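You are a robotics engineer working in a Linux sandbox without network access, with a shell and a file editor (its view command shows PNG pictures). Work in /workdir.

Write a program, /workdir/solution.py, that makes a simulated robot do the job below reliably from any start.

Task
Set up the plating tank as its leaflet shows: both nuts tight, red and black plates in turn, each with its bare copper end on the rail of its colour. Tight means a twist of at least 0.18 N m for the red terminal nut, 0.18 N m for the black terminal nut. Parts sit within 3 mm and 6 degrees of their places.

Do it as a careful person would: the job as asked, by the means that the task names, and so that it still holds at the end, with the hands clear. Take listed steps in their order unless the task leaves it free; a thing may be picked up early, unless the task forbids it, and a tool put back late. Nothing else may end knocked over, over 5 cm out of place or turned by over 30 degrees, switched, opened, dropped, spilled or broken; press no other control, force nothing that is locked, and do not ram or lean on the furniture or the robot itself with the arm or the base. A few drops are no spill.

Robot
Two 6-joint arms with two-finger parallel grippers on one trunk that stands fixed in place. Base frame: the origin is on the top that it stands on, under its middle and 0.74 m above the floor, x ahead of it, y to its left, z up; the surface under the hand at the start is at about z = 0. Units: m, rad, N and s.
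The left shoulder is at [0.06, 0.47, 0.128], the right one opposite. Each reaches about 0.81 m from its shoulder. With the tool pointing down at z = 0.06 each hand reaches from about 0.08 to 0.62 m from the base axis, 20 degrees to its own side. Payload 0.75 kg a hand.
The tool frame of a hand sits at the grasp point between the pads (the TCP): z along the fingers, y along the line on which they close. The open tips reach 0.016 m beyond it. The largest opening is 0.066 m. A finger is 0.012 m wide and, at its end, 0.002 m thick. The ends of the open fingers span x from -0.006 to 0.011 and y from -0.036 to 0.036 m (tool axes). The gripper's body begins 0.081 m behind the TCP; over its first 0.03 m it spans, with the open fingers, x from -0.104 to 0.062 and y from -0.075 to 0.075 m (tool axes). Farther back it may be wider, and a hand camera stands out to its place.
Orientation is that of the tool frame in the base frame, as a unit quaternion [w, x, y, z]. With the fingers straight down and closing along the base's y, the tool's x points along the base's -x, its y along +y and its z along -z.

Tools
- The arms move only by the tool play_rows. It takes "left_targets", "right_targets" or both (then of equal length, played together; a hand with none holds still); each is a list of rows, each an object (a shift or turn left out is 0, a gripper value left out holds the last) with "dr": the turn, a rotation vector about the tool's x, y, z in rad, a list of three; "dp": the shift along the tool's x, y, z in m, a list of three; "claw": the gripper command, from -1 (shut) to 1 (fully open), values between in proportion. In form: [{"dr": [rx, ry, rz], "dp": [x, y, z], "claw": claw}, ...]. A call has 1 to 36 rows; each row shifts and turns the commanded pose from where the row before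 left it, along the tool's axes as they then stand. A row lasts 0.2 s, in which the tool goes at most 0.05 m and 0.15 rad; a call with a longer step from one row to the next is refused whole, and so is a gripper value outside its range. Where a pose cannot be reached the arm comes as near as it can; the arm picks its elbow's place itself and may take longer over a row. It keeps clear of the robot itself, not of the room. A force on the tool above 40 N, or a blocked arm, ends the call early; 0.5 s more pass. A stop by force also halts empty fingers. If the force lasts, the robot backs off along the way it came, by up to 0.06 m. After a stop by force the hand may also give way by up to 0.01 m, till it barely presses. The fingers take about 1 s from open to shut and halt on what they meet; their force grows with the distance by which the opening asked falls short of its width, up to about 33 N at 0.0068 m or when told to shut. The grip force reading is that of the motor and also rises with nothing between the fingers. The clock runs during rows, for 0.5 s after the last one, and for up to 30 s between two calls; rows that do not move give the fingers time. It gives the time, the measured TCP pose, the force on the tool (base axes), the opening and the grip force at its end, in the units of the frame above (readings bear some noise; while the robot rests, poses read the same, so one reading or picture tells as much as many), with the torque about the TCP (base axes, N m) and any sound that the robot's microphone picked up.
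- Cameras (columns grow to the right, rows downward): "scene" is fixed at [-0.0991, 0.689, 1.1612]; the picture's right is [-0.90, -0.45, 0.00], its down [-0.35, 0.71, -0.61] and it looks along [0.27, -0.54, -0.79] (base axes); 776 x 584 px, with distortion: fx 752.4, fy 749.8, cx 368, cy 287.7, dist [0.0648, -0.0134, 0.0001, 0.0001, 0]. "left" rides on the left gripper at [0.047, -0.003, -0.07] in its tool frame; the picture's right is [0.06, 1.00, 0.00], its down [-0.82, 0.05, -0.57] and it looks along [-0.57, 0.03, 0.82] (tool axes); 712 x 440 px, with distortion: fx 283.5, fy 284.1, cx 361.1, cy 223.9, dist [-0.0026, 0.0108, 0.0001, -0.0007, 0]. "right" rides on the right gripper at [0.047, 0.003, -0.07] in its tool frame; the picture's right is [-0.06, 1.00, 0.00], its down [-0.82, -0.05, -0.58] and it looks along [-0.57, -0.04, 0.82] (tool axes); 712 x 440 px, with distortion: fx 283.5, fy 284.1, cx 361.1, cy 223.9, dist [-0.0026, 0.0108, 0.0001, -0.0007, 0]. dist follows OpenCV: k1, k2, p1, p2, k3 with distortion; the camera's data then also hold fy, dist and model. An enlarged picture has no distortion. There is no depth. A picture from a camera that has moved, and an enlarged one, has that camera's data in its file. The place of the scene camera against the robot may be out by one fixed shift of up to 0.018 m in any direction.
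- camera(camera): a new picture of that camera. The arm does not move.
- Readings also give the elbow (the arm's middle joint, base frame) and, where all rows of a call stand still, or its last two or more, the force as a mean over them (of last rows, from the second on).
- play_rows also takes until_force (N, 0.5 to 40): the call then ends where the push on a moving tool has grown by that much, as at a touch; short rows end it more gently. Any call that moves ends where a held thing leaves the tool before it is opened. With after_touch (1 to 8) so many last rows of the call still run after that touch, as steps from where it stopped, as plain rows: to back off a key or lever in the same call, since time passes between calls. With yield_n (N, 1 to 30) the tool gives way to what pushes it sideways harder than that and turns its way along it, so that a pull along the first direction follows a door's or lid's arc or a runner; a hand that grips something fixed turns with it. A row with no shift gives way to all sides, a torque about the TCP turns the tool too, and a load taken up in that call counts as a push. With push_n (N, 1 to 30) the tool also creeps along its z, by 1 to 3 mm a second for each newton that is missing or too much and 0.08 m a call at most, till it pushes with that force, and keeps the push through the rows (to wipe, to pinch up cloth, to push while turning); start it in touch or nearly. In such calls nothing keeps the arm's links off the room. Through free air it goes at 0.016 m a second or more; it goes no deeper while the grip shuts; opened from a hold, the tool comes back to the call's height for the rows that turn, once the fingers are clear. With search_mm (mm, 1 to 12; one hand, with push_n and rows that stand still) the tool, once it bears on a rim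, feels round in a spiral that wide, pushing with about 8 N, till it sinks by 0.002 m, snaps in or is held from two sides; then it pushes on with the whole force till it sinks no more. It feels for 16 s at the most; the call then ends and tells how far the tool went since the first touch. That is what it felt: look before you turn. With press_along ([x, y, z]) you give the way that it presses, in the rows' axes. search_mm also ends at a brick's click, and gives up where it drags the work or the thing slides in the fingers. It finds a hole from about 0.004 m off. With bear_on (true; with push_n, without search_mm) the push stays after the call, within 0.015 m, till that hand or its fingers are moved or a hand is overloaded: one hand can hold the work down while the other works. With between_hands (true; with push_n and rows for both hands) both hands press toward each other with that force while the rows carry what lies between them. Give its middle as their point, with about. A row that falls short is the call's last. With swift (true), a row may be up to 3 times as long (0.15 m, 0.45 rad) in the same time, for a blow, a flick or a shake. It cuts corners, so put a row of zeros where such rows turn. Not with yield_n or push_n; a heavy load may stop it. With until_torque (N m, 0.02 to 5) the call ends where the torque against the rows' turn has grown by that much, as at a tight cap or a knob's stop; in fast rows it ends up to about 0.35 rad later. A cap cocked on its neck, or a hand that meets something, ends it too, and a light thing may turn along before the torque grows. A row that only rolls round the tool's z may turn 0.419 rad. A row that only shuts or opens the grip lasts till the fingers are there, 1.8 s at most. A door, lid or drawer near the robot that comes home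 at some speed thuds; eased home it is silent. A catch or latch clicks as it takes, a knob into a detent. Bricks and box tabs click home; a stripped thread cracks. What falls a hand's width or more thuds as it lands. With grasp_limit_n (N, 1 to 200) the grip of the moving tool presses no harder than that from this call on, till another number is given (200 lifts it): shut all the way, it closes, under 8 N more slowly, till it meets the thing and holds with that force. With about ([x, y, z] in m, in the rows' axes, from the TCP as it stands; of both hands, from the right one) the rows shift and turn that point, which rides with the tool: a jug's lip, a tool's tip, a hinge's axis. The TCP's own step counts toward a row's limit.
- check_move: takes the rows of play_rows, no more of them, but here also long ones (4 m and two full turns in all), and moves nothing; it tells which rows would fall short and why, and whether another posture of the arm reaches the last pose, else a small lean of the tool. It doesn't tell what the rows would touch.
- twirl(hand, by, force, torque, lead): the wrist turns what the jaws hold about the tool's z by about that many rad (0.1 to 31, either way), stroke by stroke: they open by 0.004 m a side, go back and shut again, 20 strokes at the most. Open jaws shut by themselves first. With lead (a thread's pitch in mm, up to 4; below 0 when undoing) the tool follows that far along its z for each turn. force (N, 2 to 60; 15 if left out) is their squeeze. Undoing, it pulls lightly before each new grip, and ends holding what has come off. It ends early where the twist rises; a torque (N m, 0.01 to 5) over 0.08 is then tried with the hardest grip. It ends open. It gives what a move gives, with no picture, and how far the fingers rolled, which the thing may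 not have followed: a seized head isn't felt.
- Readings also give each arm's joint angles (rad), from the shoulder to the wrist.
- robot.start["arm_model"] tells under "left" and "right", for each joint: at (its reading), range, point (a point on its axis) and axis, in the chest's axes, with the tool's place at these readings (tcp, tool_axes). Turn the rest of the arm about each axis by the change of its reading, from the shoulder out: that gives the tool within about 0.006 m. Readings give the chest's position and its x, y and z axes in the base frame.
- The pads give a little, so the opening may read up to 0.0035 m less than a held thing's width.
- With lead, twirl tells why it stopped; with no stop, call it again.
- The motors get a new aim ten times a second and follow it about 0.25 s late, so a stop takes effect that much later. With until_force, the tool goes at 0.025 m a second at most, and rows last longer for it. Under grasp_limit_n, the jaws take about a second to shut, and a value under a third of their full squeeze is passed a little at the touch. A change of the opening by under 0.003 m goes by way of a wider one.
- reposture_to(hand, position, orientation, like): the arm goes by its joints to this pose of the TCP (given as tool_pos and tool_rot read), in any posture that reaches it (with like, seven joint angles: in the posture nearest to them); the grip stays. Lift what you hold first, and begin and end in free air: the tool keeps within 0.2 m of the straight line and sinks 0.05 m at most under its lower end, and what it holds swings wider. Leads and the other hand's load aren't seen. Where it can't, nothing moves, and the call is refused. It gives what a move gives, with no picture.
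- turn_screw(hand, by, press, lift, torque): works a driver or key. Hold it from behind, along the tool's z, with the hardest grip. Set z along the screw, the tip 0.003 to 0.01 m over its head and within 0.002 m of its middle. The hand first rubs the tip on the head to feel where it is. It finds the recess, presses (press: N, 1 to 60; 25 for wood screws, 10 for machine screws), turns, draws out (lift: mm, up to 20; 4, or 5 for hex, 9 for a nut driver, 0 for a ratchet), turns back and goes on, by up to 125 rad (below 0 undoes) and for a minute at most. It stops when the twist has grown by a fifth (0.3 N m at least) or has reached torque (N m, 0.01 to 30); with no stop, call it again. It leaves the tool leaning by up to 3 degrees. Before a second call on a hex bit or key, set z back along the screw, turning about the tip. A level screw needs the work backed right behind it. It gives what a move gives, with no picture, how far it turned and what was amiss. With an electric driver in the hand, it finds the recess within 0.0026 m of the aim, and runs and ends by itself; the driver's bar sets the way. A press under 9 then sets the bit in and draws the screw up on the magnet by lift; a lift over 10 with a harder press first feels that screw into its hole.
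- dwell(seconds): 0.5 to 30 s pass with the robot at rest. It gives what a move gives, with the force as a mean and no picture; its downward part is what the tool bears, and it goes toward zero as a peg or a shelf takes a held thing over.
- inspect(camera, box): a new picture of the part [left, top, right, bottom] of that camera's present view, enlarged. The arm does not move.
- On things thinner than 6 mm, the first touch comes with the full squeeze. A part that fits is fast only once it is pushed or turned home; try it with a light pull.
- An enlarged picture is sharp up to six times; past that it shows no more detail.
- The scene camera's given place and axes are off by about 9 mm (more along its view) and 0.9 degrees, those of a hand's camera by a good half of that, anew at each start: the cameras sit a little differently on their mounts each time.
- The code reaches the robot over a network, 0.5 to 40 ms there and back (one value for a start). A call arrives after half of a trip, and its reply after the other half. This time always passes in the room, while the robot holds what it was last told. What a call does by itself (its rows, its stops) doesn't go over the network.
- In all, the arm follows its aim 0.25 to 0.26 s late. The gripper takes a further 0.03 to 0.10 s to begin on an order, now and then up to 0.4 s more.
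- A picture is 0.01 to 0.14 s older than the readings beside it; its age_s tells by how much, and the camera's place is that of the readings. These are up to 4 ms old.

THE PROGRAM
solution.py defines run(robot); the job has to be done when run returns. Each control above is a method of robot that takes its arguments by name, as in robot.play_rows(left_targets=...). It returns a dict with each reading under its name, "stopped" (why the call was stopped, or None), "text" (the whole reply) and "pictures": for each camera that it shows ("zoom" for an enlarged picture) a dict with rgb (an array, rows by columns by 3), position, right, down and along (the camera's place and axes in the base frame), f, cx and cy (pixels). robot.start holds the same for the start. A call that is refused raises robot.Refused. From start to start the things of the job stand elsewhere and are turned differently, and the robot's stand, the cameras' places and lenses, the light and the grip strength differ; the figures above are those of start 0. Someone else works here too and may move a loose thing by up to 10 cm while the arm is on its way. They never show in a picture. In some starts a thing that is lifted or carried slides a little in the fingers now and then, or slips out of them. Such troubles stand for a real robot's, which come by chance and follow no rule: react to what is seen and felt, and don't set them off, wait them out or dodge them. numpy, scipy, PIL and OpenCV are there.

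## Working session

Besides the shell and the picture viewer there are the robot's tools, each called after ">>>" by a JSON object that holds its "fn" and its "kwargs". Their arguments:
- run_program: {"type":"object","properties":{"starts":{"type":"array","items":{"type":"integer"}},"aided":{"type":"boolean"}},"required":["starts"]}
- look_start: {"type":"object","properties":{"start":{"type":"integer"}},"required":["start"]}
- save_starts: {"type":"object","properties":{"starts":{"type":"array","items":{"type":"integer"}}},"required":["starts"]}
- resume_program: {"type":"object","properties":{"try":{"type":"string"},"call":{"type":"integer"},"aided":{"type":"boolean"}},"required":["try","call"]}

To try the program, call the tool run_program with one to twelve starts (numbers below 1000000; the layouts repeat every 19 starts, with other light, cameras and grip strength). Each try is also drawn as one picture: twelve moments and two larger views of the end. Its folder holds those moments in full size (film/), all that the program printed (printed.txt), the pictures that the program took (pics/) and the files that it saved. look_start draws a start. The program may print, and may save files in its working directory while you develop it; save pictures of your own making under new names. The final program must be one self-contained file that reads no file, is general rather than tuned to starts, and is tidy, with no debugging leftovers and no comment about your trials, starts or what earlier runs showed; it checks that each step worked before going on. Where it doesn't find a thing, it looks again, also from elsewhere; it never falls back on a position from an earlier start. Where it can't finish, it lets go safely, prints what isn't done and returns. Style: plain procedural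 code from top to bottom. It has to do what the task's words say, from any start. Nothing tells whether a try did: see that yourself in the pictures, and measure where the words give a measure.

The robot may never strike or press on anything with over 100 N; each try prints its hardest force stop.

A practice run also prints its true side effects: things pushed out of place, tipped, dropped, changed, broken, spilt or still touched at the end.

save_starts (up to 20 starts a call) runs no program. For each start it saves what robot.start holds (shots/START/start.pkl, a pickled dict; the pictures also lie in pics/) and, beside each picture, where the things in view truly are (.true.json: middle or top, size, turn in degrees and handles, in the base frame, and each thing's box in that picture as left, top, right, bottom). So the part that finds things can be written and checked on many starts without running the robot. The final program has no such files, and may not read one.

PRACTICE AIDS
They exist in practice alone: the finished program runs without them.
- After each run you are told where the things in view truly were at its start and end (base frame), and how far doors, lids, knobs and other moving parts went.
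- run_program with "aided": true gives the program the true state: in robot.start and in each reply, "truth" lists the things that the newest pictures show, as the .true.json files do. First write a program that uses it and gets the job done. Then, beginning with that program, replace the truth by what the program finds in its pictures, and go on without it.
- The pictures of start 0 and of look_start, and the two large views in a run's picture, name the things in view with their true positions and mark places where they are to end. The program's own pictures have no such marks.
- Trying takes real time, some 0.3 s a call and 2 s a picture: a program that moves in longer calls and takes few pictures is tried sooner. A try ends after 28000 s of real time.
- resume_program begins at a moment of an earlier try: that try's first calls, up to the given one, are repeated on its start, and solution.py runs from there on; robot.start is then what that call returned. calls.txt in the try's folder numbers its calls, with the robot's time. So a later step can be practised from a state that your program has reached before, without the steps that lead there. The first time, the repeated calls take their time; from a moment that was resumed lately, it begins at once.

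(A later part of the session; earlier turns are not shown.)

```bash
cd /workdir; cat src/h_move.py src/i_look.py src/j_plan.py
```

```text
# ---------------------------------------------------------------- moving

CRUISE = 0.15
WIDE_OPEN = 66 * MM
BODY = [('blind', box(-104, 62, -75, 75, -111, -81)), ('blind', box(30, 65, -22, 22, -95, -58)),
        ('blind', box(-60, 60, -60, 60, -230, -111))]


def take_in(reply):
    """Notes the joint readings, refined by the tool's position, the openings and the torques about the vertical."""
    for arm in world.arms:
        q = np.delete(reply[arm.name + '_joint angles'], 2)
        tool, motion = chain(arm, q)
        shifts = motion[:3] + np.cross(motion[3:].T, tool[:3, 3]).T
        arm.q = q + np.linalg.pinv(shifts) @ (reply[arm.name + '_tool_pos'] - tool[:3, 3])
        arm.opening, arm.twist = reply[arm.name + '_gripper_width'], reply[arm.name + '_torque'][2]


def aim_for(arm, q, heading=0):
    """The aim that brings the soft joints to readings q: ahead of their sag, and of their friction where they move."""
    reach = abs(0.306 * np.sin(q[1] + 0.196) + FOREARM * np.sin(q[1] + q[2]))
    sag, friction = np.array([0, 50 * reach - 5, 11, 0, 0, 0]), np.array([5.3, 27 * reach, 8.5, 1.3, 2.5, 4])
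    return q + arm.bias + (friction * heading - sag) / 1000


def lose_aim(arm):
    arm.aim, arm.synced = aim_for(arm, arm.q), False


def command(arm, control, **arguments):
    """Calls one of the robot's controls for an arm; a stop or a refusal is a trouble."""
    try:
        reply = control(**arguments)
        take_in(reply)
        why = reply['stopped']
    except world.robot.Refused as refusal:
        why = str(refusal)
    if why:
        lose_aim(arm)
        raise Trouble(f'the {arm.name} arm was stopped ({why})')


def sync(arm):
    """Sets the arm's aim outright: rows only shift it, and a stop leaves it unknown."""
    tool = chain(arm, arm.q)[0]
    turn = Rotation.from_matrix(tool[:3, :3]).as_quat()
    arm.aim, arm.bias, arm.synced = arm.q, np.zeros(6), True
    command(arm, world.robot.reposture_to, hand=arm.name, position=tool[:3, 3].tolist(),
            orientation=np.roll(turn, 1).tolist(), like=np.insert(arm.q, 2, 0).tolist())


def play(arm, rows):
    for first in range(0, len(rows), 36):
        command(arm, world.robot.play_rows, **{arm.name + '_targets': rows[first:first + 36]})


def rows_to(arm, aim):
    """The rows that take the arm's aim to these joint angles; a mere roll may go faster."""
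    turn = 0.14 if (aim != arm.aim)[:5].any() else 0.36
    for count in range(1 + int(abs(aim - arm.aim).max() / turn), 200):
        tools = [chain(arm, q)[0] for q in np.linspace(arm.aim, aim, count + 1)]
        steps = [between(a, b).round(9) for a, b in zip(tools, tools[1:])]
        if all(norm(step[:3]) < 0.04 and norm(step[3:]) < turn for step in steps):
            break
    arm.aim = aim
    return [{'dp': step[:3].tolist(), 'dr': step[3:].tolist()} for step in steps]


def follow(arm, path, gain=0.6, start=None):
    """Leads the joint readings along a path, and learns a share of what they miss its end by."""
    rows, wanted, heading = [], arm.q if start is None else start, np.zeros(6)
    for q in path:
        moves = abs(q - wanted) > [0.0008, 0.0015, 0.0015, 0.0015, 0.0015, 0.0015]
        heading, wanted = np.where(moves, np.sign(q - wanted), heading), np.where(moves, q, wanted)
        rows += rows_to(arm, aim_for(arm, wanted, heading))
    play(arm, rows + [{}] * (len(rows) > 2 or start is not None))
    DEBUG('follow', arm.name, (arm.q - wanted) * 1000, heading, arm.bias * 1000)
    if abs(arm.q - wanted).max() > 0.1:
        lose_aim(arm)
        raise Trouble(f'the {arm.name} arm did not get where it was sent')
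    arm.bias = arm.bias + gain * (wanted - arm.q)


def joints_for(arm, tool):
    q = joints(arm, tool)
    if q is None:
        raise Trouble(f'a pose is out of the {arm.name} arm\'s reach')
    return q


def astray(arm, tool):
    """How far the fingertips, or the corners of what they hold, are beside where this tool pose would put them."""
    points = apply(arm.held.pose, arm.held.shape.corners) if arm.held else np.array(box(-0.02, 0.02, -0.02, 0.02, 0, 0.016))
    return norm((apply(tool_pose(arm), points) - apply(tool, points)) * [1, 1, 0.3], axis=1).max()


def settle(arm, tool, within=0.7 * MM):
    """Brings the tool to a nearby pose, by as many small corrections as the soft joints need."""
    goal = joints_for(arm, tool)
    for attempt in range(7):
        if astray(arm, tool) < within * (1 + attempt / 8):
            break
        follow(arm, np.linspace(arm.q, goal, 2 + int(astray(arm, tool) / 0.01))[1:])
    DEBUG('settle', attempt, astray(arm, tool) * 1000)


def column(arm, tool, height, start=None):
    """The joint readings from a tool pose straight up by a height, or as far as the arm reaches."""
    path = [joints_for(arm, tool) if start is None else start]
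    path += [joints(arm, raised(tool, h), -0.04) for h in np.linspace(0, height, 2 + int(height / 0.01))[1:]]
    return path[:[q is None for q in path + [None]].index(True)]


def rise(arm, height):
    follow(arm, column(arm, tool_pose(arm), height, arm.q))


def descend(arm, tool, height, within):
    """Goes over a tool pose and then straight down to a height over it."""
    drop = tool_pose(arm)[2, 3] - tool[2, 3] - height
    if drop > 3 * MM:
        follow(arm, column(arm, raised(tool, height), drop)[::-1])
    settle(arm, raised(tool, height), within)


def lower(arm, tool, height):
    """Comes straight down to a pose from a height over it, pushing a few newtons at most; tells the height left."""
    free_bias = arm.bias
    for step in [*np.linspace(height, 0, 2 + int(height / 0.004))[1:], 0, 0]:
        follow(arm, [joints_for(arm, raised(tool, step))], gain=0.5)
        arm.bias = np.clip(arm.bias, free_bias - 0.008, free_bias + 0.008)
        left = tool_pose(arm)[2, 3] - tool[2, 3]
        DEBUG('lower', step * 1000, (tool_pose(arm)[:3, 3] - raised(tool, step)[:3, 3]) * 1000)
        if left - step > 6 * MM or (step == 0 and left < 1 * MM):
            break
    if left > 1 * MM:
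        arm.bias = free_bias
    play(arm, rows_to(arm, aim_for(arm, arm.q)))
    return left


def grip(arm, opening):
    play(arm, [{'claw': float(np.clip((opening + 0.5 * MM) / (33 * MM) - 1, -1, 1)) if opening else -1.0}, {}])


def hand_solids(opening):
    key = round(opening / MM)
    if key not in world.hands:
        world.hands[key] = make_shape(finger_solids(key, (-6, 11)) + BODY, step=50).solids
    return world.hands[key]


def obstacles(but=None):
    """Points on the edges of all known things and stands."""
    placed = [(thing.shape, world_pose(thing)) for thing in known_things() if thing.hand is None and thing is not but]
    placed += [(shape, there) for kind, shape, there in world.stands]
    leaflet = [apply(there, [(0, y, z) for y in np.arange(-0.2, 0.21, 0.02) for z in np.arange(0.02, 0.3, 0.02)])
               for shape, there in placed if shape is world.leaflet.shape]
    return np.vstack([apply(there, shape.points) for shape, there in placed] + leaflet)


def gaps(solids, placed, points):
    """For each solid: about how far the nearest of the points is, up to 30 mm."""
    local, found = apply(inv(placed), points[norm(points - placed[:3, 3], axis=1) < 0.28]), []
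    for solid in solids:
        near = local[((local > solid.corners.min(0) - 0.03) & (local < solid.corners.max(0) + 0.03)).all(1)]
        found.append((near @ solid.planes[:, :3].T + solid.planes[:, 3]).max(1).min(initial=0.03))
    return np.array(found)


def lowest(arm, tool):
    """The lowest corner of the hand and its load at a tool pose."""
    corners = apply(tool, np.vstack([solid.corners for solid in hand_solids(arm.opening)]
                                    + ([apply(arm.held.pose, arm.held.shape.corners)] if arm.held else [])))
    return corners[corners[:, 2].argmin()]


def headroom(arm, tool):
    return max(CRUISE - lowest(arm, tool)[2], 0)


def lifted(arm, q):
    """The joints with the arm swung up at the shoulder till the hand and its load pass over everything."""
    q = q.copy()
    for _ in range(3):
        low = lowest(arm, tool_pose(arm, q))
        q[1] -= max(CRUISE - low[2], 0) / max(norm((low - arm.shoulder)[:2]), 0.2)
    return q


def route(arm, start, goal):
    return [lifted(arm, q) for q in np.linspace(start, goal, 2 + int(abs(goal - start).max() / 0.06))]


def room_along(arm, path):
    points = obstacles()
    points = points[points[:, 2] > CRUISE - 0.015]
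    tools = [tool_pose(arm, q) for q in path]
    room = [gaps(hand_solids(arm.opening), tool, points).min() for tool in tools]
    return min(room + [gaps(arm.held.shape.solids, tool @ arm.held.pose, points).min() for tool in tools if arm.held])


def leave(arm):
    if not arm.synced:
        follow(arm, [lifted(arm, arm.q)])
        sync(arm)


def park(arm):
    if abs(arm.q - arm.home).max() > 0.1:
        leave(arm)
        follow(arm, route(arm, arm.q, arm.home))


def travel(arm, goal):
    """Goes up, over and down to these joint readings, with the other arm out of the way."""
    park(world.arms[arm.side > 0])
    leave(arm)
    path = route(arm, arm.q, goal)
    if room_along(arm, path) < 0.012:
        detours = [route(arm, arm.q, via) + route(arm, via, goal) for via in
                   (np.r_[(arm.q[0] + goal[0]) / 2, arm.home[1:5], roll] for roll in (arm.q[5], goal[5]))]
        path = max([path] + detours, key=lambda candidate: room_along(arm, candidate))
    for k in range(6):
        world.covariance[arm.first + k, arm.first + k] += 0.001 ** 2 * norm(goal - arm.q)
    follow(arm, path + [goal])


# ---------------------------------------------------------------- looking about

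# Where the left camera goes to see the table: x, y, z, yaw and lean (degrees). The right one mirrors it.
SURVEY = [(0.28, 0.03, 0.42, -90, 22), (0.29, 0.2, 0.43, -90, 17), (0.31, 0.37, 0.44, -90, 17), (0.33, 0.53, 0.44, 90, 17)]
AHEAD = 0.2, 0.2, 0.42, -20, 48


def view_from(arm, x, y, z, yaw, lean, crop=NEAR_BOX):
    rotation = pointing(yaw * arm.side * DEG, lean * DEG)
    travel(arm, joints_for(arm, pose([x, y * arm.side, z] - rotation @ arm.eye[:3, 3], rotation)))
    return take_view(arm, crop)


def view_of(arm, point, distance, crop=NEAR_BOX):
    """A picture of a point from a distance, from one of the sides that the arm reaches easily."""
    choices = []
    for yaw in range(0, 360, 20):
        for lean in (10, 20, 30, 40):
            rotation = pointing(yaw * DEG, lean * DEG)
            sight = rotation @ rot_y(-14 * DEG)[:, 2]
            q = joints(arm, pose(point - distance * sight - rotation @ arm.eye[:3, 3], rotation), 0.1)
            if q is not None and q[2] > 0.6:
                choices.append((abs(lean - 15) / 15 + abs(q - arm.q).max() / 3 + world.random.random(), q))
    for cost, q in sorted(choices, key=lambda choice: choice[0]):
        if room_along(arm, [lifted(arm, q)]) > 0.02:
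            travel(arm, lifted(arm, q))
            return take_view(arm, crop)
    raise Trouble(f'the {arm.name} camera cannot be brought over a place')


def confirm(views, thing):
    """Refines a thing's place from pictures, or drops it if none of them shows the thing there."""
    loosen(thing, spread(1, 0.5))
    if not sum(track(view, thing, tries=2) for view in views):
        thing.pose = None


def survey():
    """Looks the whole table over, drops the places that no longer hold and searches for what is missing."""
    views, shake = [], world.random.uniform(-1, 1, 5) * [0.02, 0.04, 0.01, 30, 6] * (world.bare is not None)
    for arm in world.arms:
        if not arm.held:
            grip(arm, WIDE_OPEN)
        views += [view_from(arm, *(spot + shake)) for spot in SURVEY]
        if world.bare is None:
            calibrate_eye(views[-len(SURVEY):])
        if world.leaflet.pose is None and arm.side > 0:
            views.append(view_from(arm, *AHEAD, WIDE_BOX))
    if world.tank.pose is not None:
        confirm(views, world.tank)
    if world.tank.pose is None and not detect(views, world.tank, world.tank.rests):
        raise Trouble('the tank is not to be seen')
    for arm in world.arms[::-1]:
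        views.append(view_of(arm, world.tank.pose[:3, 3], 0.33))
        track(views[-1], world.tank, tries=4)
    for thing in world.things:
        if thing.grasps and not thing.done and not thing.hand:
            if thing.pose is None and thing.origin is not None:
                set_pose(thing, thing.place, spread(2, 2), seated=True)
            if thing.pose is not None:
                confirm(views, thing)
    find_things(views)
    map_table(views)


# ---------------------------------------------------------------- planning

def strain(arm, tool, height):
    """The cost of a tool pose, and of the same a height over it, for an arm's reach."""
    low = joints(arm, tool, 0.08) if tool[2, 2] < -0.5 and abs(tool[2, 1]) < 0.25 else None
    high = None if low is None else joints(arm, raised(tool, height), 0.08)
    bend = 0 if high is None else min(low[2], high[2])
    return np.inf if bend < 0.5 else (max(0.85 - bend, 0, low[2] - 2.1) / 0.3) ** 2 + 20 * tool[2, 1] ** 2


def crowding(tool, opening, points):
    """The cost of how near the hand comes to the table and to these points."""
    solids = hand_solids(opening)
    room = gaps(solids, tool, points) / MM
    height = np.array([(solid.corners @ tool[2, :3]).min() + tool[2, 3] for solid in solids]) / MM
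    tips = min(room[[0, 2]].min(), 12 if height[[0, 2]].min() > -3 else -3)
    others = np.delete(np.minimum(room, height - 6), [0, 2]).min() - 3
    return sum((max(12 - gap, 0) / 6) ** 2 + 8 * max(1.5 - gap, 0) for gap in (tips, others))


def around(points, there):
    return points[norm(points - there[:3, 3], axis=1) < 0.35]


def holds(thing, there, height, grasps):
    """The cheapest first: (cost, arm, grasp) for having a thing in hand at a pose and up to a height over it."""
    points, found = around(obstacles(thing), there), {}
    for arm in world.arms:
        for index, grasp in enumerate(grasps):
            tool = there @ grasp.tool
            cost = grasp.cost + strain(arm, tool, height) + thing.failures * world.random.random()
            key = arm.name, grasp.lean if thing.round else index
            limit = found[key][0] if key in found else 50
            if cost < limit:
                cost += crowding(tool, grasp.opening, points)
            if cost < limit:
                found[key] = cost, arm, grasp
    return sorted(found.values(), key=lambda hold: hold[0])


def best_move(thing, choices, goal, height, points, limit=80, slacks=((0, 0),)):
    """Of these holds, the cheapest with which the arm also has the thing at the goal; None if there is none.

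    The slacks, each (degrees, mm), say how far tipped and how far over the goal the thing may be let go.
    """
    points, best = around(points, goal), None
    for cost, arm, grasp in choices:
        for tilt, drop in slacks:
            tipped = pose(grasp.pinch) @ twist([0, 0, drop * MM, *grasp.tool[:3, 1] * tilt * DEG]) @ pose(-grasp.pinch)
            for turn in thing.turns:
                total, tool = cost + abs(tilt) / 8 + drop / 3, goal @ turn @ tipped @ grasp.tool
                if total < limit:
                    total += strain(arm, tool, height - drop * MM)
                if total < limit:
                    total += crowding(tool, grasp.opening, points)
                if total < limit:
                    limit, best = total, Record(cost=total, arm=arm, grasp=grasp, turn=turn @ tipped, drop=drop * MM, spot=None)
    return best


def final_grasps(thing):
    """The grasps fit for the last move: a nut is held along its axis, the sparger with its ring in the camera's view."""
    if thing.kind == 'nut':
        return world.nut_grasps
    return [grasp for grasp in thing.grasps if thing.kind != 'sparger' or abs(np.cos(grasp.yaw * DEG)) < 0.6]


def direct_move(thing, choices, place):
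    slacks = [(0, drop) for drop in ((0, 8, 16, 24) if thing.kind == 'probe' else (0,))]
    return best_move(thing, choices, world.tank.pose @ place, thing.entry + 12 * MM, obstacles(thing), slacks=slacks)


def free_spots(thing, rest, points):
    """Poses in a rest on the bare table, or in the rack's empty slots, each with the room around it."""
    if thing.kind == 'plate' and tilt_of(pose(rotation=rest.rotation)) == 0:
        return [(1, slot @ pose(rotation=rot_z(yaw))) for slot in world.slots for yaw in (0, np.pi)
                if all(norm(world_pose(other)[:3, 3] - slot[:3, 3]) > 0.015 for other in known_things())]
    bare, edges = world.bare.copy(), thing.shape.points @ rest.rotation.T
    taken = np.rint((points[points[:, 2] < CRUISE] - CELLS[0, 0])[:, :2] / CELL).astype(int)
    bare[tuple(np.clip(taken, 0, np.array(bare.shape) - 1).T)] = False
    room = cv2.distanceTransform(np.pad(bare[1:-1, 1:-1], 1).astype('u1'), cv2.DIST_L2, 3) * CELL
    footprint = np.unique((edges * [1, 1, 0] / CELL / 2).round(), axis=0) * CELL * 2
    middles, spots = CELLS[::3, ::3][room[::3, ::3] > 0] - UP * edges[:, 2].min(), []
    for yaw in np.arange(0, 360, 15 if len(rest.yaws) > 1 else 360) * DEG:
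        cells = np.rint((middles[:, None] + footprint @ rot_z(yaw).T - CELLS[0, 0])[..., :2] / CELL).astype(int)
        cells = np.clip(cells, 0, np.array(bare.shape) - 1)
        least = room[cells[..., 0], cells[..., 1]].min(1)
        spots += [(gap, pose(middle, rot_z(yaw) @ rest.rotation)) for gap, middle in zip(least, middles) if gap > 12 * MM]
    return spots


def relay_move(thing, rest, first, last, limit):
    """The cheapest move with one of the first holds to a spot where one of the last can take the thing anew; or None."""
    points, ranked, best = obstacles(thing), [], None
    arms = [[arm for arm in world.arms if any(hold[1] is arm for hold in choices)] for choices in (first, last)]
    for gap, spot in free_spots(thing, rest, points):
        middle = apply(spot, thing.grasps[0].pinch)[:2]
        far = sum((max(min(norm(middle - arm.shoulder[:2]) for arm in able) - 0.47, 0) / 0.04) ** 2 for able in arms)
        cost = (max(0.03 - gap, 0) / 0.01) ** 2 + (max(0.18 - norm(middle), 0) / 0.04) ** 2
        ranked.append((far + cost + 4 * world.random.random(), cost, spot))
    slacks = [(tilt, 0) for tilt in ((0, -16, 16) if thing.kind == 'nut' and rest is thing.rests[0] else (0,))]
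    for rank, cost, spot in sorted(ranked, key=lambda entry: entry[0])[:100]:
        move = best_move(thing, first, spot, thing.lift, points, limit - cost - last[0][0] - 1, slacks)
        onward = move and best_move(thing, last, spot, thing.lift, points, limit - cost - move.cost - 1)
        if onward:
            best, limit = move, move.cost + onward.cost + cost
            best.cost, best.spot, best.onward = limit, spot, onward
    return best


def plan(thing):
    """The next move of a thing: to its place or, where no arm and grasp serve both ends, to a spot on the way."""
    def choices(grasps):
        if thing.hand:
            fit = any((grasp.lean, grasp.yaw) == (thing.hand.grasp.lean, thing.hand.grasp.yaw) for grasp in grasps)
            return [(0, thing.hand, thing.hand.grasp)] if fit or grasps is thing.grasps else []
        return holds(thing, world_pose(thing), thing.lift, grasps)

    move = direct_move(thing, choices(final_grasps(thing)), thing.place)
    if move is None or move.cost > 12:
        first = choices(thing.grasps)
        last = holds(thing, world.tank.pose @ thing.place, thing.entry + 12 * MM, final_grasps(thing))
        if first and last and thing.kind != 'probe':
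            move = relay_move(thing, thing.rests[0], first, last, move.cost - 6 if move else 80) or move
        if first and last and tilt_of(world_pose(thing)) > 30 * DEG:
            righting = sorted(((grasp.cost + 8, arm, grasp) for arm in world.arms for grasp in thing.grasps
                               if abs(grasp.lean) <= 48 and not (thing.round and grasp.yaw)), key=lambda hold: hold[0])
            for rest in thing.rests[1:]:
                move = relay_move(thing, rest, first, righting, move.cost - 6 if move else 80) or move
    if move is None:
        raise Trouble(f'no arm can bring the {thing.name} to its place')
    return move


def share_places(plates):
    """Gives like plates their places so that as many as possible are within the reach of one arm."""
    places = [plate.place for plate in plates]
    costs = np.full((len(plates), len(plates)), 100.0)
    for row, plate in enumerate(plates):
        choices = [] if plate.pose is None else holds(plate, world_pose(plate), plate.lift, plate.grasps)
        for col, place in enumerate(places):
            move = direct_move(plate, choices, place)
            costs[row, col] = move.cost if move else 100
    for row, col in zip(*linear_sum_assignment(costs ** 2)):
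        plates[row].place = places[col]
```

```bash
cd /workdir; cat src/k_steps.py src/l_nuts.py src/m_job.py; cat z_dev.py z_e8.py z_res.py lg.sh
```

```text
# ---------------------------------------------------------------- picking and putting

def pinch_frame(grasp):
    return pose(grasp.pinch, grasp.tool[:3, :3])


def play_in_pads(thing, grasp, shift_mm, turn_deg, squared=0.1):
    """The covariance of a held thing that may slide and swivel between the pads, and hardly move across them."""
    frame, spin = adjoint(pinch_frame(grasp)), 1 if thing.kind == 'sparger' else squared
    return frame @ spread(shift_mm * np.array([1, squared, 1]), turn_deg * np.array([squared, 1, spin])) @ frame.T


def take_hold(thing, arm, grasp):
    """Notes a thing as held: the pads have centred and squared it."""
    meant = inv(grasp.tool) @ pinch_frame(grasp)
    off = between(meant, inv(tool_pose(arm)) @ thing.pose @ pinch_frame(grasp)) * [1, 0, 1, 0, 1, thing.kind == 'sparger']
    set_pose(thing, meant @ twist(off) @ inv(pinch_frame(grasp)), play_in_pads(thing, grasp, 1.5, 2, 0.3), hand=arm)
    arm.held, arm.grasp = thing, grasp


def better(fit, best):
    """Whether a fit under a looser prior is so much better that the thing must have moved."""
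    if best.surprise > 16:
        return merit(fit) > 0.9 * merit(best)
    return merit(fit) > 1.2 * merit(best) and fit.support > 1.1 * best.support and fit.quality > best.quality + 0.08


def sight(view, thing, doubts, least_quality):
    """Updates a thing from a picture, with the least of these added doubts that lets it fit well; tells if it did."""
    covariance, best = world.covariance, None
    for level, doubt in enumerate(doubts):
        world.covariance = covariance.copy()
        loosen(thing, doubt)
        fit = measure(view, thing, tries=3 * level)
        DEBUG("sight", thing.name, level, fit.quality, fit.seen, fit.support, fit.surprise, (getattr(fit, 'delta', np.zeros(6))*1000).round(1), (np.sqrt(np.diag(fit.covariance))*1000).round())
        if best is None or better(fit, best):
            best, loosened = fit, world.covariance
        if (best.quality > (0.65 if thing is world.tank else 0.8) and best.surprise < 16) or fit.shown < thing.least_seen / 3:
            break
    found = best.quality > least_quality and best.seen > thing.least_seen / 3 and merit(best) > 0
    world.covariance = loosened if found else covariance
    if found:
        absorb(best, best.jacobian, best.covariance)
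    return found or (thing is world.tank and best.shown < thing.least_seen)


def sight_still(view, thing, touched=False):
    """Updates a thing that should be lying still; it is lost if the picture does not show it near its place."""
    scale = np.array([1, 1, 1 if touched else 0.25])
    turning = {'nut': 4, 'tank': 0.5}.get(thing.kind, 1) * scale[[2, 2, 0]]
    doubts = [upright_doubt(thing.pose, shift * scale, turn * turning) for shift, turn in ((0.2, 0.15), (2, 1), (5, 3))]
    if not sight(view, thing, doubts, 0.75 * thing.least_quality):
        thing.pose = None
        raise Trouble(f'the {thing.name} is not where it was')


def note_lost(arm):
    arm.held.pose = arm.held.hand = None
    arm.held = None


def sight_held(view, arm):
    """Updates the held thing, which may have slid in the fingers or out of them."""
    thing, grasp = arm.held, arm.grasp
    if arm.opening < 2 * MM:
        note_lost(arm)
        raise Trouble(f'the {thing.name} has slipped out of the fingers')
    doubts = [play_in_pads(thing, grasp, *doubt) for doubt in ((0.4, 0.6, 0.2), (2, 4, 0.4), (5, 12, 0.3))]
    if not sight(view, thing, doubts, 0.35):
        raise Trouble(f'the {thing.name} does not show in the fingers as it should')
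    slid = between(pinch_frame(grasp), grasp.tool @ thing.pose @ pinch_frame(grasp))
    DEBUG('slid', slid * 1000)
    if norm(slid[:3]) > 5 * MM or norm(slid[3:5]) > 8 * DEG:
        arm.grasp = Record(**{**vars(grasp), 'tool': inv(thing.pose)})
        raise Trouble(f'the {thing.name} has slid in the fingers')


def over_top(thing, there, tool):
    """How far over a tool pose the fingertips are clear of a thing's top."""
    return apply(there, thing.shape.corners)[:, 2].max() - apply(tool, box(-0.006, 0.011, 0, 0, 0.016, 0.016))[:, 2].min() + 0.005


def pinch(thing, arm, grasp):
    """Brings the open fingers round a thing, looking at it on the way down, and shuts them on it."""
    grip(arm, grasp.opening)
    tool = world_pose(thing) @ grasp.tool
    clear = over_top(thing, world_pose(thing), tool)
    travel(arm, column(arm, tool, max(headroom(arm, tool), clear + 0.06))[-1])
    sight_still(take_view(arm), thing)
    for height in (clear + 0.03, clear):
        descend(arm, world_pose(thing) @ grasp.tool, height, 1.5 * MM)
        sight_still(take_view(arm), thing)
    settle(arm, raised(world_pose(thing) @ grasp.tool, clear), 1 * MM)
    if lower(arm, world_pose(thing) @ grasp.tool, clear) > 3 * MM:
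        raise Trouble(f'the fingers were held up over the {thing.name}')
    shut(thing, arm, grasp)


def shut(thing, arm, grasp):
    grip(arm, 0)
    DEBUG('gripped', thing.name, arm.opening * 1000, grasp.width * 1000, between(world_pose(thing) @ grasp.tool, tool_pose(arm)) * 1000, DEV.last[arm.name + '_finger_force'])
    if not -3.5 * MM < arm.opening - grasp.width < 1.5 * MM:
        raise Trouble(f'the fingers did not close on the {thing.name}')


def pick(thing, arm, grasp):
    pinch(thing, arm, grasp)
    thing.pose = thing.origin = world_pose(thing)
    if thing.kind == 'plate' and not thing.seated and tilt_of(thing.origin) < 10 * DEG:
        world.slots.append(thing.origin)
    take_hold(thing, arm, grasp)
    rise(arm, thing.lift)
    rise(arm, headroom(arm, tool_pose(arm)))
    sight_held(take_view(arm), arm)


def target_of(thing, move):
    return (world.tank.pose @ thing.place if move.spot is None else move.spot) @ move.turn


def tool_for(thing, move):
    return pose(move.nudge) @ target_of(thing, move) @ inv(thing.pose)


def check_aim(thing, move):
    """Looks at the held thing and at what it is to go into."""
    view = take_view(move.arm)
    sight_held(view, move.arm)
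    if move.spot is None:
        sight_still(view, world.tank)


def line_up(thing, move, height):
    """Brings the held thing to a height over its target, till a picture shows it in line."""
    for attempt in range(4):
        descend(move.arm, tool_for(thing, move), height, 0.6 * MM)
        check_aim(thing, move)
        DEBUG('line_up', thing.name, height * 1000, astray(move.arm, raised(tool_for(thing, move), height)) * 1000)
        if astray(move.arm, raised(tool_for(thing, move), height)) < 0.9 * MM:
            return


def bring(thing, move, carry):
    """Carries the held thing to its target and lowers it till it stands; tells how far over the target that is."""
    arm, past = move.arm, 4 * MM if move.spot is None else 8 * MM
    entry = thing.entry - move.drop if move.spot is None or thing.kind in STANDS else 4 * MM
    if carry:
        tool = tool_for(thing, move)
        travel(arm, column(arm, tool, max(headroom(arm, tool), entry + 0.04))[-1])
        check_aim(thing, move)
        if headroom(arm, tool) > entry + 0.06 or thing.kind == 'nut':
            descend(arm, tool_for(thing, move), entry + 0.025, 2 * MM)
            check_aim(thing, move)
    height = entry + 6 * MM
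    line_up(thing, move, height)
    if thing.kind == 'plate':
        left = lower(arm, raised(tool_for(thing, move), 0.014), height - 0.014)
        if left > 3 * MM:
            return left + 0.014
        height = 0.014
        line_up(thing, move, height)
    if move.drop:
        past = 0
    return lower(arm, raised(tool_for(thing, move), -past), height + past) - past


def put(thing, move):
    """Lowers the held thing into its target; where it jams, it is lifted and tried again a little to one side."""
    for attempt in range(5):
        move.nudge = rot_z(2.2 * attempt) @ [1.2 * MM * (attempt > 1), 0, 0]
        left = bring(thing, move, carry=attempt == 0)
        DEBUG('left', thing.name, left * 1000, between(target_of(thing, move), world_pose(thing)) * 1000)
        if left < (2.5 * MM if move.spot is None and thing.kind in ('sparger', 'nut') else 5 * MM):
            return
        rise(move.arm, max(thing.entry + 12 * MM - left, 8 * MM))
    raise Trouble(f'the {thing.name} does not go in')


def note_put(thing, move):
    """Notes the held thing as standing where it has been put."""
    there, move.arm.held = raised(world_pose(thing), -move.drop), None
    if move.spot is None:
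        set_pose(thing, inv(world.tank.pose) @ there, spread(1, 1.5), seated=True)
    else:
        set_pose(thing, move.spot @ move.turn if thing.kind != 'nut' else move.spot, spread(3, 4))


def let_go(thing, arm, grasp):
    """Opens the fingers, takes them up and looks at where the thing has come to rest."""
    grip(arm, grasp.opening)
    rise(arm, max(over_top(thing, world_pose(thing), tool_pose(arm)), 0) + 0.03)
    view = take_view(arm)
    rise(arm, headroom(arm, tool_pose(arm)))
    if thing.seated:
        sight_still(view, world.tank)
    sight_still(view, thing, touched=True)


# ---------------------------------------------------------------- tightening

THREAD = 6 * MM
PITCH = 1 * MM
NOTCH = 4 * DEG
TIGHT = 0.18


def nut_height(nut):
    """How far a nut on its stud is over the start of the thread."""
    return np.clip((inv(world.tank.pose @ nut.place) @ world_pose(nut))[2, 3], -THREAD, 0)


def on_stud(thing):
    if thing.kind != 'nut' or thing.hand:
        return False
    off = inv(world.tank.pose @ thing.place) @ world_pose(thing)
    return norm(off[:2, 3]) < 7 * MM and abs(off[2, 3]) < 12 * MM and tilt_of(off) < 20 * DEG


def centre_on_stud(nut, height, turn=np.eye(4)):
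    set_pose(nut, raised(nut.place, height) @ turn, spread([0.3, 0.3, 0.7], 0.5), seated=True)


def sweep(nut, arm, grasp, height):
    """The longest clockwise stroke that there is room for, at a height over the nut's place: first turn and joints."""
    there = raised(world.tank.pose @ nut.place, height)
    points, strokes = around(obstacles(nut), there), [[]]
    for angle in np.arange(0, -4 * np.pi, -NOTCH):
        turn = pose(rotation=rot_z(angle))
        tool = there @ turn @ grasp.tool
        q = joints(arm, tool, 0.15)
        free = q is not None and q[2] > 0.5 and gaps(hand_solids(grasp.opening)[4:], tool, points).min() > 12 * MM
        if not free or (strokes[-1] and abs(q - strokes[-1][-1][1]).max() > 0.3):
            strokes.append([])
        if free:
            strokes[-1].append((turn, q))
    longest = max(strokes, key=len)
    if len(longest) < 8:
        raise Trouble(f'there is no room to turn the {nut.name}')
    turns, path = zip(*longest)
    return turns[0], np.array(path)


def roll(arm, path):
    """Follows a stroke; one that only rolls the hand needs no steps between its ends."""
    follow(arm, path[1:] if np.ptp(path[:, 4]) > 0.01 else [np.r_[path[0, :5], path[-1, 5]]], 0, path[0])


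def turn_nut(nut, arm, grasp, path, careful):
    """One stroke with the gripped nut, in short steps once it resists; tells the steps made and the twists felt."""
    path, at, twists = path + arm.q - path[0], 0, []
    while at < len(path) - 1 and len(twists) < 7 and max(twists, default=0) < TIGHT + 0.12:
        if not twists:
            anchor = tool_pose(arm) @ inv(grasp.tool)
        part = path[at:at + (2 if careful else 11)]
        roll(arm, part)
        at += len(part) - 1
        felt = arm.twist - np.median(nut.idle or [arm.twist])
        careful = careful or felt > 0.08
        (twists if careful else nut.idle).append(felt if careful else arm.twist)
        drift = norm((tool_pose(arm) @ inv(grasp.tool) - anchor)[:2, 3])
        DEBUG('turn', at, arm.twist * 1000, felt * 1000, drift * 1000, arm.opening * 1000, (inv(world.tank.pose) @ tool_pose(arm))[:3, 3] * 1000)
        if careful and (drift > 1.8 * MM or twists[-1] < max(twists) - 0.1):
            break
    return at, twists


def tighten(nut, arm, grasp):
    """Turns a nut, gripped on its stud, down stroke by stroke till the wrist feels it tight."""
    turned, peaks, careful = 0, [], bool(nut.idle)
    turn, path = sweep(nut, arm, grasp, 0)
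    while turned < 70 and len(peaks) < 8:
        at, twists = turn_nut(nut, arm, grasp, path, careful)
        turned, careful = turned + max(at * NOTCH, 0.5), max(twists, default=0) > 0.12
        if careful:
            peaks.append(np.mean(sorted(twists)[-2:]))
        grip(arm, grasp.opening)
        follow(arm, [path[at]])
        roll(arm, path[at::-1])
        centre_on_stud(nut, max(nut_height(nut) - at * NOTCH * PITCH / (2 * np.pi), -THREAD), turn)
        view = take_view(arm)
        sight_still(view, world.tank)
        sight_still(view, nut, touched=True)
        height = nut_height(nut)
        DEBUG('stroke', nut.name, turned, height * 1000, nut.pose[:3, 3] * 1000, np.array(peaks) * 1000)
        if not on_stud(nut):
            raise Trouble(f'the {nut.name} is off its stud')
        if sum(peak > TIGHT + 0.04 for peak in peaks) > 1 or (len(peaks) > 5 and max(peaks) > TIGHT + 0.01):
            if height > 2.5 * MM - THREAD:
                raise Trouble(f'the {nut.name} binds before it is down')
            return
        turn, path = sweep(nut, arm, grasp, height)
        settle(arm, tool_pose(arm, path[0]))
        shut(nut, arm, grasp)
    raise Trouble(f'the {nut.name} does not come tight')


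# ---------------------------------------------------------------- the job

# The leaflet's steps: the things whose names end so.
STEPS = ['sparger', 'rail', 'nut', 'red plate', 'black plate', 'heater', 'probe', 'thermometer']


def check_place(thing):
    """Notes a thing as set up if it is seen at its place."""
    place = raised(thing.place, -THREAD * (thing.kind == 'nut'))
    off = min((between(place @ turn, thing.pose) for turn in thing.turns), key=lambda off: norm(off[3:]))
    shift = norm(off[:3] + np.cross(off[3:], thing.shape.corners.mean(0))) / MM
    turn = norm(off[3:5] if thing.round else off[3:]) / DEG
    DEBUG('placed', thing.name, shift, turn, between(thing.place, thing.pose) * 1000)
    if shift > 3 or turn > 5:
        raise Trouble(f'the {thing.name} is {shift:.0f} mm and {turn:.0f} degrees off its place')
    thing.done = True
    world.tank.model = tank_shape([part for part in world.things if part.done])


def advance(thing):
    """Takes a thing one move nearer to its place."""
    CHECKPOINT(thing.name)
    move = plan(thing)
    DEBUG('plan', thing.name, move.arm.name, move.grasp.lean, move.grasp.yaw, move.cost, 'direct' if move.spot is None else move.spot[:3, 3] * 1000)
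    screwing = thing.kind == 'nut' and move.spot is None
    if screwing:
        move.turn = sweep(thing, move.arm, move.grasp, 0)[0]
    if on_stud(thing):
        centre_on_stud(thing, nut_height(thing), move.turn)
        pinch(thing, move.arm, move.grasp)
    else:
        if not thing.hand:
            pick(thing, move.arm, move.grasp)
        put(thing, move)
        note_put(thing, move)
    if screwing:
        CHECKPOINT(thing.name + ' on stud')
        tighten(thing, move.arm, move.grasp)
    let_go(thing, move.arm, move.grasp)
    if move.spot is None:
        check_place(thing)


def back_off():
    """Takes both hands up out of the work; fingers that grip something standing open a little first."""
    for arm in world.arms:
        if arm.held and arm.opening < 2 * MM:
            note_lost(arm)
        if headroom(arm, tool_pose(arm)) > 0.01:
            if not arm.held and arm.opening > 2 * MM:
                grip(arm, arm.opening + 6 * MM)
            rise(arm, headroom(arm, tool_pose(arm)))


def attempt(action, *arguments):
    """Does something; after a trouble it says so and backs off. Tells whether all went well."""
    for count, step in enumerate([lambda: action(*arguments)] + [back_off] * 3):
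        try:
            step()
            return count == 0
        except Trouble as trouble:
            print(f'Trouble: {trouble}.')
            DEBUG('TROUBLE', str(trouble))
    return False


def next_of(things):
    """Of a step's things, the one in hand, or else the easiest to take."""
    def hardness(thing):
        choices = holds(thing, world_pose(thing), thing.lift, thing.grasps)
        return min(choices[0][0] if choices else 99, 99) // 4 + thing.failures - 20 * apply(world_pose(thing), (0, 0, 0))[2]

    return next((thing for thing in things if thing.hand), None) or min(things, key=hardness)


def do_step(things):
    """Sets up the things of one step, with a look round whenever one is missing; tells whether that worked."""
    for _ in range(8 + 2 * len(things)):
        waiting = [thing for thing in things if not thing.done]
        if not waiting or sum(thing.failures for thing in waiting) > 6:
            break
        if any(thing.pose is None for thing in waiting + [world.tank]):
            attempt(survey)
        found = [thing for thing in waiting if thing.pose is not None and world.tank.pose is not None]
        if not found:
            print(f'The {"tank" if world.tank.pose is None else waiting[0].name} is not to be seen.')
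            waiting[0].failures += 2
            continue
        if found[0].kind == 'plate' and not any(thing.hand or thing.seated for thing in found):
            share_places(waiting)
        thing = next_of(found)
        thing.failures += not attempt(advance, thing)
    return all(thing.done for thing in things)


def put_back(arm):
    """Returns what a hand holds to where it was picked up."""
    thing = arm.held
    move = Record(arm=arm, grasp=arm.grasp, turn=np.eye(4), drop=0, spot=thing.origin)
    put(thing, move)
    note_put(thing, move)
    let_go(thing, arm, move.grasp)


def run(robot):
    set_up(robot)
    parts = [thing for thing in world.things if thing.grasps]
    for step in STEPS:
        if not do_step([thing for thing in parts if thing.name.rstrip(' 1234').endswith(step)]):
            break
    for arm in world.arms:
        if arm.held:
            attempt(put_back, arm)
        attempt(park, arm)
    undone = [thing.name for thing in parts if not thing.done]
    print('Not done: ' + ', '.join(undone) + '.' if undone else 'The tank is set up.')
import pickle, time, os, copy
np.set_printoptions(precision=4, suppress=True, linewidth=200)
LOGF=None; DEV=Record(calls=0,t=0,pics=0)
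def DEBUG(tag,*a):
    global LOGF
    if LOGF is None: LOGF=open('debug.txt','w',buffering=1)
    print(tag,*[(np.round(x,2) if np.ndim(x)==0 else np.round(x,1)) if not isinstance(x,str) else x for x in a],file=LOGF)
class Counter:
    def __init__(s,r): s.r=r; s.start=r.start; s.Refused=r.Refused
    def __getattr__(s,n):
        def call(**k):
            out=getattr(s.r,n)(**k); DEV.calls+=1; DEV.t=out.get('t',DEV.t); DEV.last=out
            if out.get('stopped'): DEBUG('STOP',n,DEV.calls,out['text'][:300])
            return out
        return call
def STATE():
    ix=lambda x,L: None if x is None else [x is y for y in L].index(True)
    return dict(cov=world.covariance.astype('f8'),slots=list(world.slots),stands=[(k,s.corners,m) for k,s,m in world.stands[3:]],
      things=[dict(pose=t.pose,hand=ix(t.hand,world.arms),seated=t.seated,done=t.done,place=t.place,origin=t.origin,failures=t.failures,idle=list(getattr(t,'idle',[]))) for t in world.things],
      arms=[{k:(ix(v,world.things) if k=='held' else v) for k,v in vars(a).items()} for a in world.arms],bare=None if world.bare is None else np.packbits(world.bare),calls=DEV.calls)
def RESTORE(S):
    world.covariance=S['cov'].copy(); world.slots=list(S['slots']); world.stands=world.stands[:3]+[(k,make_shape([('white',c/MM)]),m) for k,c,m in S['stands']]
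    world.bare=None if S['bare'] is None else np.unpackbits(S['bare'])[:CELLS[...,0].size].reshape(CELLS.shape[:2])>0
    for t,d in zip(world.things,S['things']):
        vars(t).update(d); t.hand=None if d['hand'] is None else world.arms[d['hand']]
    for a,d in zip(world.arms,S['arms']):
        vars(a).update(d); a.held=None if d['held'] is None else world.things[d['held']]
    DEV.calls=S['calls']; key=tuple(t.name for t in world.things if t.done)
    if key!=getattr(world,'mkey',None) or True: world.tank.model=tank_shape([t for t in world.things if t.done]); world.mkey=key
def CHECKPOINT(name):
    DEBUG('=====',name,'call',DEV.calls,'t',DEV.t,'cpu',time.process_time()); os.makedirs('st',exist_ok=True); pickle.dump(STATE(),open(f'st/c{DEV.calls}.pkl','wb'))
_take_view=take_view
def take_view(arm,crop=WIDE_BOX):
    v=_take_view(arm,crop); DEV.pics+=1; os.makedirs('st',exist_ok=True); DEBUG('view',DEV.pics,arm.name,'call',DEV.calls,tool_pose(arm)[:3,3]*1000)
    pickle.dump(dict(S=STATE(),arm=arm.name,q=v.q,opening=arm.opening,f=v.f,c=v.centre,png=cv2.imencode('.png',v.image.astype('u1'))[1]),open(f'st/v{DEV.pics}.pkl','wb'))
    return v
_run=run
def run(robot):
    _run(Counter(robot)); DEBUG('END','t',DEV.t,'cpu',time.process_time())
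def resume(robot,run,f):
    c=Counter(robot); c.start=pickle.load(open('/workdir/shots/0/start.pkl','rb')); set_up(c)
    S=pickle.load(open(f'/workdir/runs/{run}/st/{f}.pkl','rb')); RESTORE(S.get('S',S)); take_in(robot.start); DEV.last=robot.start
    return {t.name:t for t in world.things}
def rd(arm,tag):
    r=DEV.last; n=arm.name
    DEBUG(tag,'t',r['t'],'q5',arm.q[5],'lag',(arm.q[5]-arm.aim[5])*1000,'tool',(inv(world.tank.pose)@tool_pose(arm))[:3,3]*1000,'F',np.array(r[n+'_wrist_force']),'Tz',r[n+'_torque'][2]*1000,'w',arm.opening*1000,'gf',r[n+'_finger_force'],str(r.get('stopped')),*[l for l in r['text'].split('\n') if 'sound' in l or 'hear' in l])
#!/bin/bash
# lg.sh run pattern-from count [extra-tags]: log lines from the first match
f=$(ls -d /workdir/runs/*_start$1 | tail -1)/debug.txt; [[ $1 == *_* ]] && f=/workdir/runs/$1/debug.txt
n=$(grep -nE "$2" $f | sed -n "${5:-1}p" | cut -d: -f1)
tail -n +$n $f | grep -E "^(=====|plan|left|placed|TROUBLE|STOP|gripped|view|stroke|END${4:+|$4})" | head -${3:-30} | sed -E 's/ +/ /g; s/\[ /[/g' | cut -c1-${W:-140}
```

```bash
cd /workdir; cp -r src src_ctx6; cat runs/022_start119/printed.txt; ./lg.sh 119 'TROUBLE the tank' 1 ; grep -n "TROUBLE" runs/022_start119/debug.txt | head -20; cat sv.py
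```

```text
Trouble: the black rail is 1 mm and 8 degrees off its place.
Trouble: the tank is not where it was.
Trouble: the tank is not where it was.
Trouble: the tank is not where it was.
Trouble: a pose is out of the left arm's reach.
The tank is not to be seen.
Trouble: the tank is not where it was.
Trouble: a pose is out of the left arm's reach.
The tank is not to be seen.
Trouble: a pose is out of the left arm's reach.
The tank is not to be seen.
Trouble: the black plate 2 has slid in the fingers.
Not done: black plate 1, black plate 2, black plate 3, heater, probe, thermometer.
TROUBLE the tank is not where it was
472:TROUBLE the black rail is 1 mm and 8 degrees off its place
1954:TROUBLE the tank is not where it was
2097:TROUBLE the tank is not where it was
2625:TROUBLE the tank is not where it was
2627:TROUBLE a pose is out of the left arm's reach
2756:TROUBLE the tank is not where it was
2758:TROUBLE a pose is out of the left arm's reach
2759:TROUBLE a pose is out of the left arm's reach
2765:TROUBLE the black plate 2 has slid in the fingers
# python sv.py run n1 n2 ... : overlays (green = estimate after this view, magenta = before)
from off import *
import off
_dbg=DEBUG; exec(open('/workdir/z_dev.py').read().split('_take_view=')[0],vars(off)); off.DEBUG=_dbg
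from off import STATE,RESTORE
_start=None
def rundir(r): return r if '/' in r else sorted(glob.glob(f'/workdir/runs/*_start{r}'))[-1]
def fresh():
    global _start
    _start=_start or pickle.load(open('/workdir/shots/0/start.pkl','rb')); set_up(Record(start=_start))
def loadv(r,n,after=False):
    d=rundir(r); D=pickle.load(open(f'{d}/st/v{n}.pkl','rb'))
    if not hasattr(world,'arms'): fresh()
    RESTORE(D['S']); arm=world.arms[D['arm']=='right']
    return mkview(arm,D['q'],D['opening'],cv2.imdecode(D['png'],1),D['f'],D['c'])
def loadc(r,n):
    if not hasattr(world,'arms'): fresh()
    RESTORE(pickle.load(open(f'{rundir(r)}/st/c{n}.pkl','rb')))
def named(n): return [t for t in world.things if t.name==n][0]
if __name__=='__main__':
    ims=[]; r=None; z=1; cols=2
    for a in sys.argv[1:]:
        if a.startswith('s'): r=a[1:]; continue
        if a.startswith('runs'): r=a; continue
        if a.startswith('z'): z=float(a[1:]); continue
        if a.startswith('c'): cols=int(a[1:]); continue
        v=loadv(r,int(a)); im=overlay(v,known_things(),z=z); cv2.putText(im,f'{r[-6:]}:{a}',(5,18),0,.6,(0,255,255),2); ims.append(im)
    h,w=max(i.shape[0] for i in ims),max(i.shape[1] for i in ims)
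    sheet([cv2.copyMakeBorder(i,0,h-i.shape[0],0,w-i.shape[1],0) for i in ims],cols=min(cols,len(ims)))
```

```bash
cd /workdir; sed -n '1935,1956p;2080,2098p;2605,2626p' runs/022_start119/debug.txt | grep -vE '^follow' | sed -E 's/ +/ /g' | cut -c1-150
```

```text
lower 15.5 [ 0.1 -0.1 -0.8]
lower 11.63 [0.3 0.2 0.7]
lower 7.75 [0.3 0.2 0.3]
lower 3.88 [ 0.1 0.2 -0.1]
lower 0.0 [-0. -0.1 0.5]
settle 1 0.27
view 125 left call 920 [258. 119.7 141.6]
sight red plate 2 0 0.77 0.2 0.31 0.19 [ 0. 0. 0. -0.4 0.9 0.7] [ 0. 1. 1. 11. 4. 4.]
sight red plate 2 1 0.77 0.2 0.31 0.02 [ 0.1 0. 0.1 -0.9 1.5 0.6] [ 1. 2. 2. 70. 28. 28.]
sight red plate 2 2 0.78 0.21 0.32 0.01 [ 0.1 0.1 0.1 -1.5 1.5 0.6] [ 2. 7. 5. 211. 63. 63.]
slid [ 0.2 0.2 -1.6 1.7 -12.2 -0.7]
sight tank 0 0.39 0.56 0.63 1.86 [ 0. -0.4 -0. 3.4 -1.2 -0.5] [1. 1. 0. 3. 3. 4.]
sight tank 1 0.4 0.57 0.63 1.08 [ 0.1 -0.5 -0. 3.7 -1.5 -0.8] [2. 2. 1. 4. 4. 9.]
sight tank 2 0.39 0.57 0.62 0.46 [ 0.1 -0.5 -0. 4.6 -1.7 -0.6] [ 5. 5. 1. 7. 7. 27.]
TROUBLE the tank is not where it was
lower 11.63 [0.1 0.7 0.7]
lower 7.75 [-0.5 -0.3 -0.3]
lower 3.88 [-0.4 0.1 -1.1]
lower 0.0 [ 0.4 0.4 -0.4]
settle 1 0.36
view 139 left call 986 [258.8 121.6 141.5]
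sight red plate 2 0 0.77 0.2 0.31 0.24 [ 0. 0. 0. -0.7 0.5 1.4] [ 0. 1. 1. 11. 3. 3.]
sight red plate 2 1 0.77 0.2 0.32 0.01 [ 0. 0. 0.1 -1. 0.4 2. ] [ 1. 2. 2. 70. 28. 28.]
sight red plate 2 2 0.77 0.2 0.32 0.0 [ 0. 0. 0.1 -1. 0.4 1.9] [ 2. 7. 5. 211. 63. 63.]
slid [ 0.1 0.2 -1.6 0.8 -15.5 -0.3]
sight tank 0 0.38 0.55 0.61 0.31 [ 0.1 0. 0.1 1. -0.5 0.5] [0. 0. 0. 3. 3. 3.]
sight tank 1 0.38 0.56 0.62 0.18 [ 0.1 0. 0.1 1.1 -0.7 0.6] [2. 2. 1. 4. 4. 9.]
sight tank 2 0.38 0.55 0.62 0.06 [ 0.1 0. 0.2 1.3 -0.8 0.6] [ 5. 5. 1. 7. 7. 26.]
TROUBLE the tank is not where it was
lower 0.0 [0.2 1.1 3.6]
lower 0 [0.1 0.9 2.6]
lower 0 [0.1 0.8 2.6]
settle 4 0.57
view 177 right call 1242 [234.1 124.2 142.2]
sight black plate 2 0 0.77 0.1 0.1 0.2 [ 0.3 -0. -0.1 0.3 -5.4 -0.9] [ 1. 0. 1. 9. 17. 5.]
sight black plate 2 1 0.77 0.1 0.1 0.22 [ 1. -0.1 -0.4 -1. -20.4 -5.1] [ 3. 1. 2. 29. 71. 28.]
sight black plate 2 2 0.8 0.1 0.1 0.1 [ 1.5 -0.2 -0.6 -6.8 -31.4 -9.4] [ 7. 2. 5. 64. 211. 63.]
slid [-0.5 -0. 0. 1.1 -7.2 6. ]
sight tank 0 0.38 0.53 0.73 4.42 [ 0.3 0.2 0.4 -1.9 -3.5 0.2] [0. 0. 0. 2. 3. 3.]
sight tank 1 0.4 0.55 0.75 2.45 [ 0.3 0.3 0.4 -2. -4.1 0.7] [2. 2. 1. 3. 3. 9.]
sight tank 2 0.4 0.55 0.75 0.72 [ 0.3 0.3 0.5 -2. -5. 1.2] [ 5. 5. 1. 7. 7. 26.]
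TROUBLE the tank is not where it was
```

```bash
cd /workdir; export OMP_NUM_THREADS=1 OPENBLAS_NUM_THREADS=1; cat t23.py; python sv.py runs/022_start119 125 177 z1.3 c2
```

```text
# python t23.py run:n:name ... : fit at tight prior, show agreeing (green) and failing (red) points, zoomed on the thing
from sv import *
ims=[]
for a in sys.argv[1:]:
    r,n,name=a.split(':'); v=loadv('runs/'+r,int(n)); t=named(name)
    loosen(t,spread(0.5,0.4)); f=measure(v,t,tries=2)
    lo=np.maximum(f.uv.min(0)-15,0).astype(int); hi=np.minimum(f.uv.max(0)+15,v.size).astype(int)
    z=min(700/(hi-lo)[0],460/(hi-lo)[1],5)
    im=cv2.resize(np.ascontiguousarray(v.image[lo[1]:hi[1],lo[0]:hi[0],::-1].astype('u1')),None,fx=z,fy=z,interpolation=cv2.INTER_CUBIC)
    for u,ok in zip((f.uv-lo+.5)*z,f.ok): cv2.circle(im,(int(u[0]*16-8),int(u[1]*16-8)),16,(0,255,0) if ok else (255,0,255),-1,cv2.LINE_AA,4)
    cv2.putText(im,f'{r[-6:]}:{n} q{f.quality:.2f}',(5,18),0,.6,(0,255,255),2); ims.append(cv2.copyMakeBorder(im,0,max(0,461-im.shape[0]),0,max(0,701-im.shape[1]),0)[:461,:701])
sheet(ims,cols=2)
```

View /workdir/v/a.png

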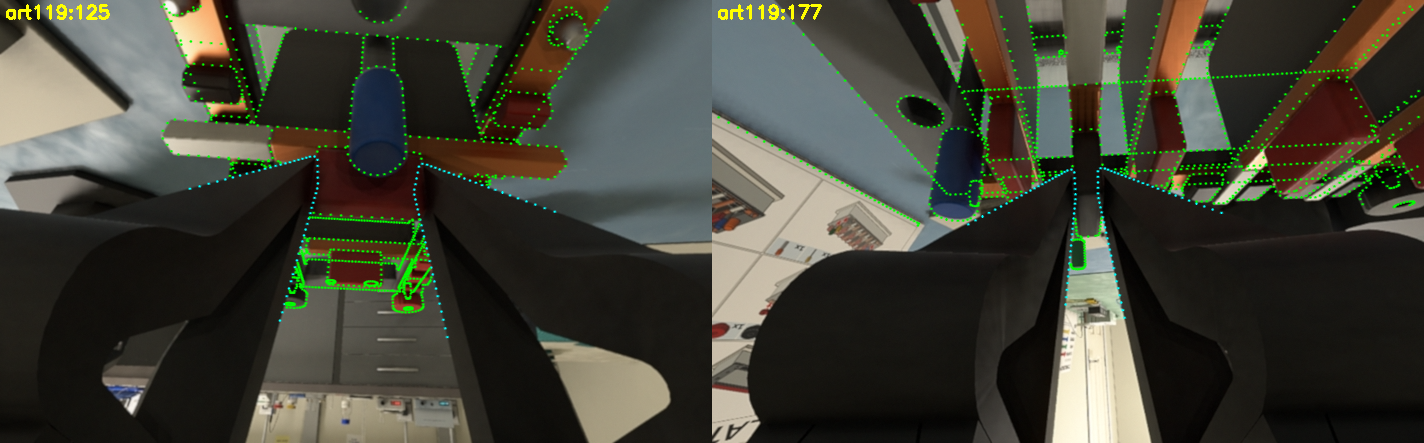

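```bash
cd /workdir; export OMP_NUM_THREADS=1 OPENBLAS_NUM_THREADS=1; python t23.py 022_start119:125:tank 022_start119:177:tank; grep -hE "^sight tank 0" runs/022_start*/debug.txt | awk '{print $4}' | sort -n | awk '{a[NR]=$1} END{print NR, a[1], a[int(NR*0.01)], a[int(NR*0.03)], a[int(NR*0.1)], a[int(NR*0.5)]}'; cat t26.py
```

```text
931 0.31 0.45 0.48 0.55 0.72
# python t26.py run n... : displace the tank estimate and see what sight_still makes of it
from sv import *
rng=np.random.default_rng(1)
run=sys.argv[1]
for n in sys.argv[2:]:
    out=[]
    v=loadv('runs/'+run,int(n)); S=STATE(); 
    def reset():
        world.covariance=S['cov'].copy()
        for t,d in zip(world.things,S['things']): t.pose=d['pose']
        for a,d in zip(world.arms,S['arms']): a.offset,a.base,a.eye=d['offset'],d['base'],d['eye']
    t0=time.time(); sight_still(v,world.tank); dt=time.time()-t0; ref=expect(v,world.tank)[0]; f=measure(v,world.tank); q0=f.quality
    for d in (2,4,8,12,24,40):
        reset(); a=rng.uniform(0,6.28); world.tank.pose=world.tank.pose@twist([d*MM*np.cos(a),d*MM*np.sin(a),0,0,0,rng.normal()*d*0.15*DEG])
        try:
            sight_still(v,world.tank); P=np.array([[.1,.05,0],[-.1,-.05,0]]); e=norm(apply(expect(v,world.tank)[0],P)-apply(ref,P),axis=1).max()/MM
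            out.append(f'{e:.1f}/q{measure(v,world.tank).quality:.2f}')
        except Trouble: out.append('lost')
    print(n,f'q{q0:.2f} seen {f.seen:.2f} {dt:.1f}s',*out,flush=True)
```

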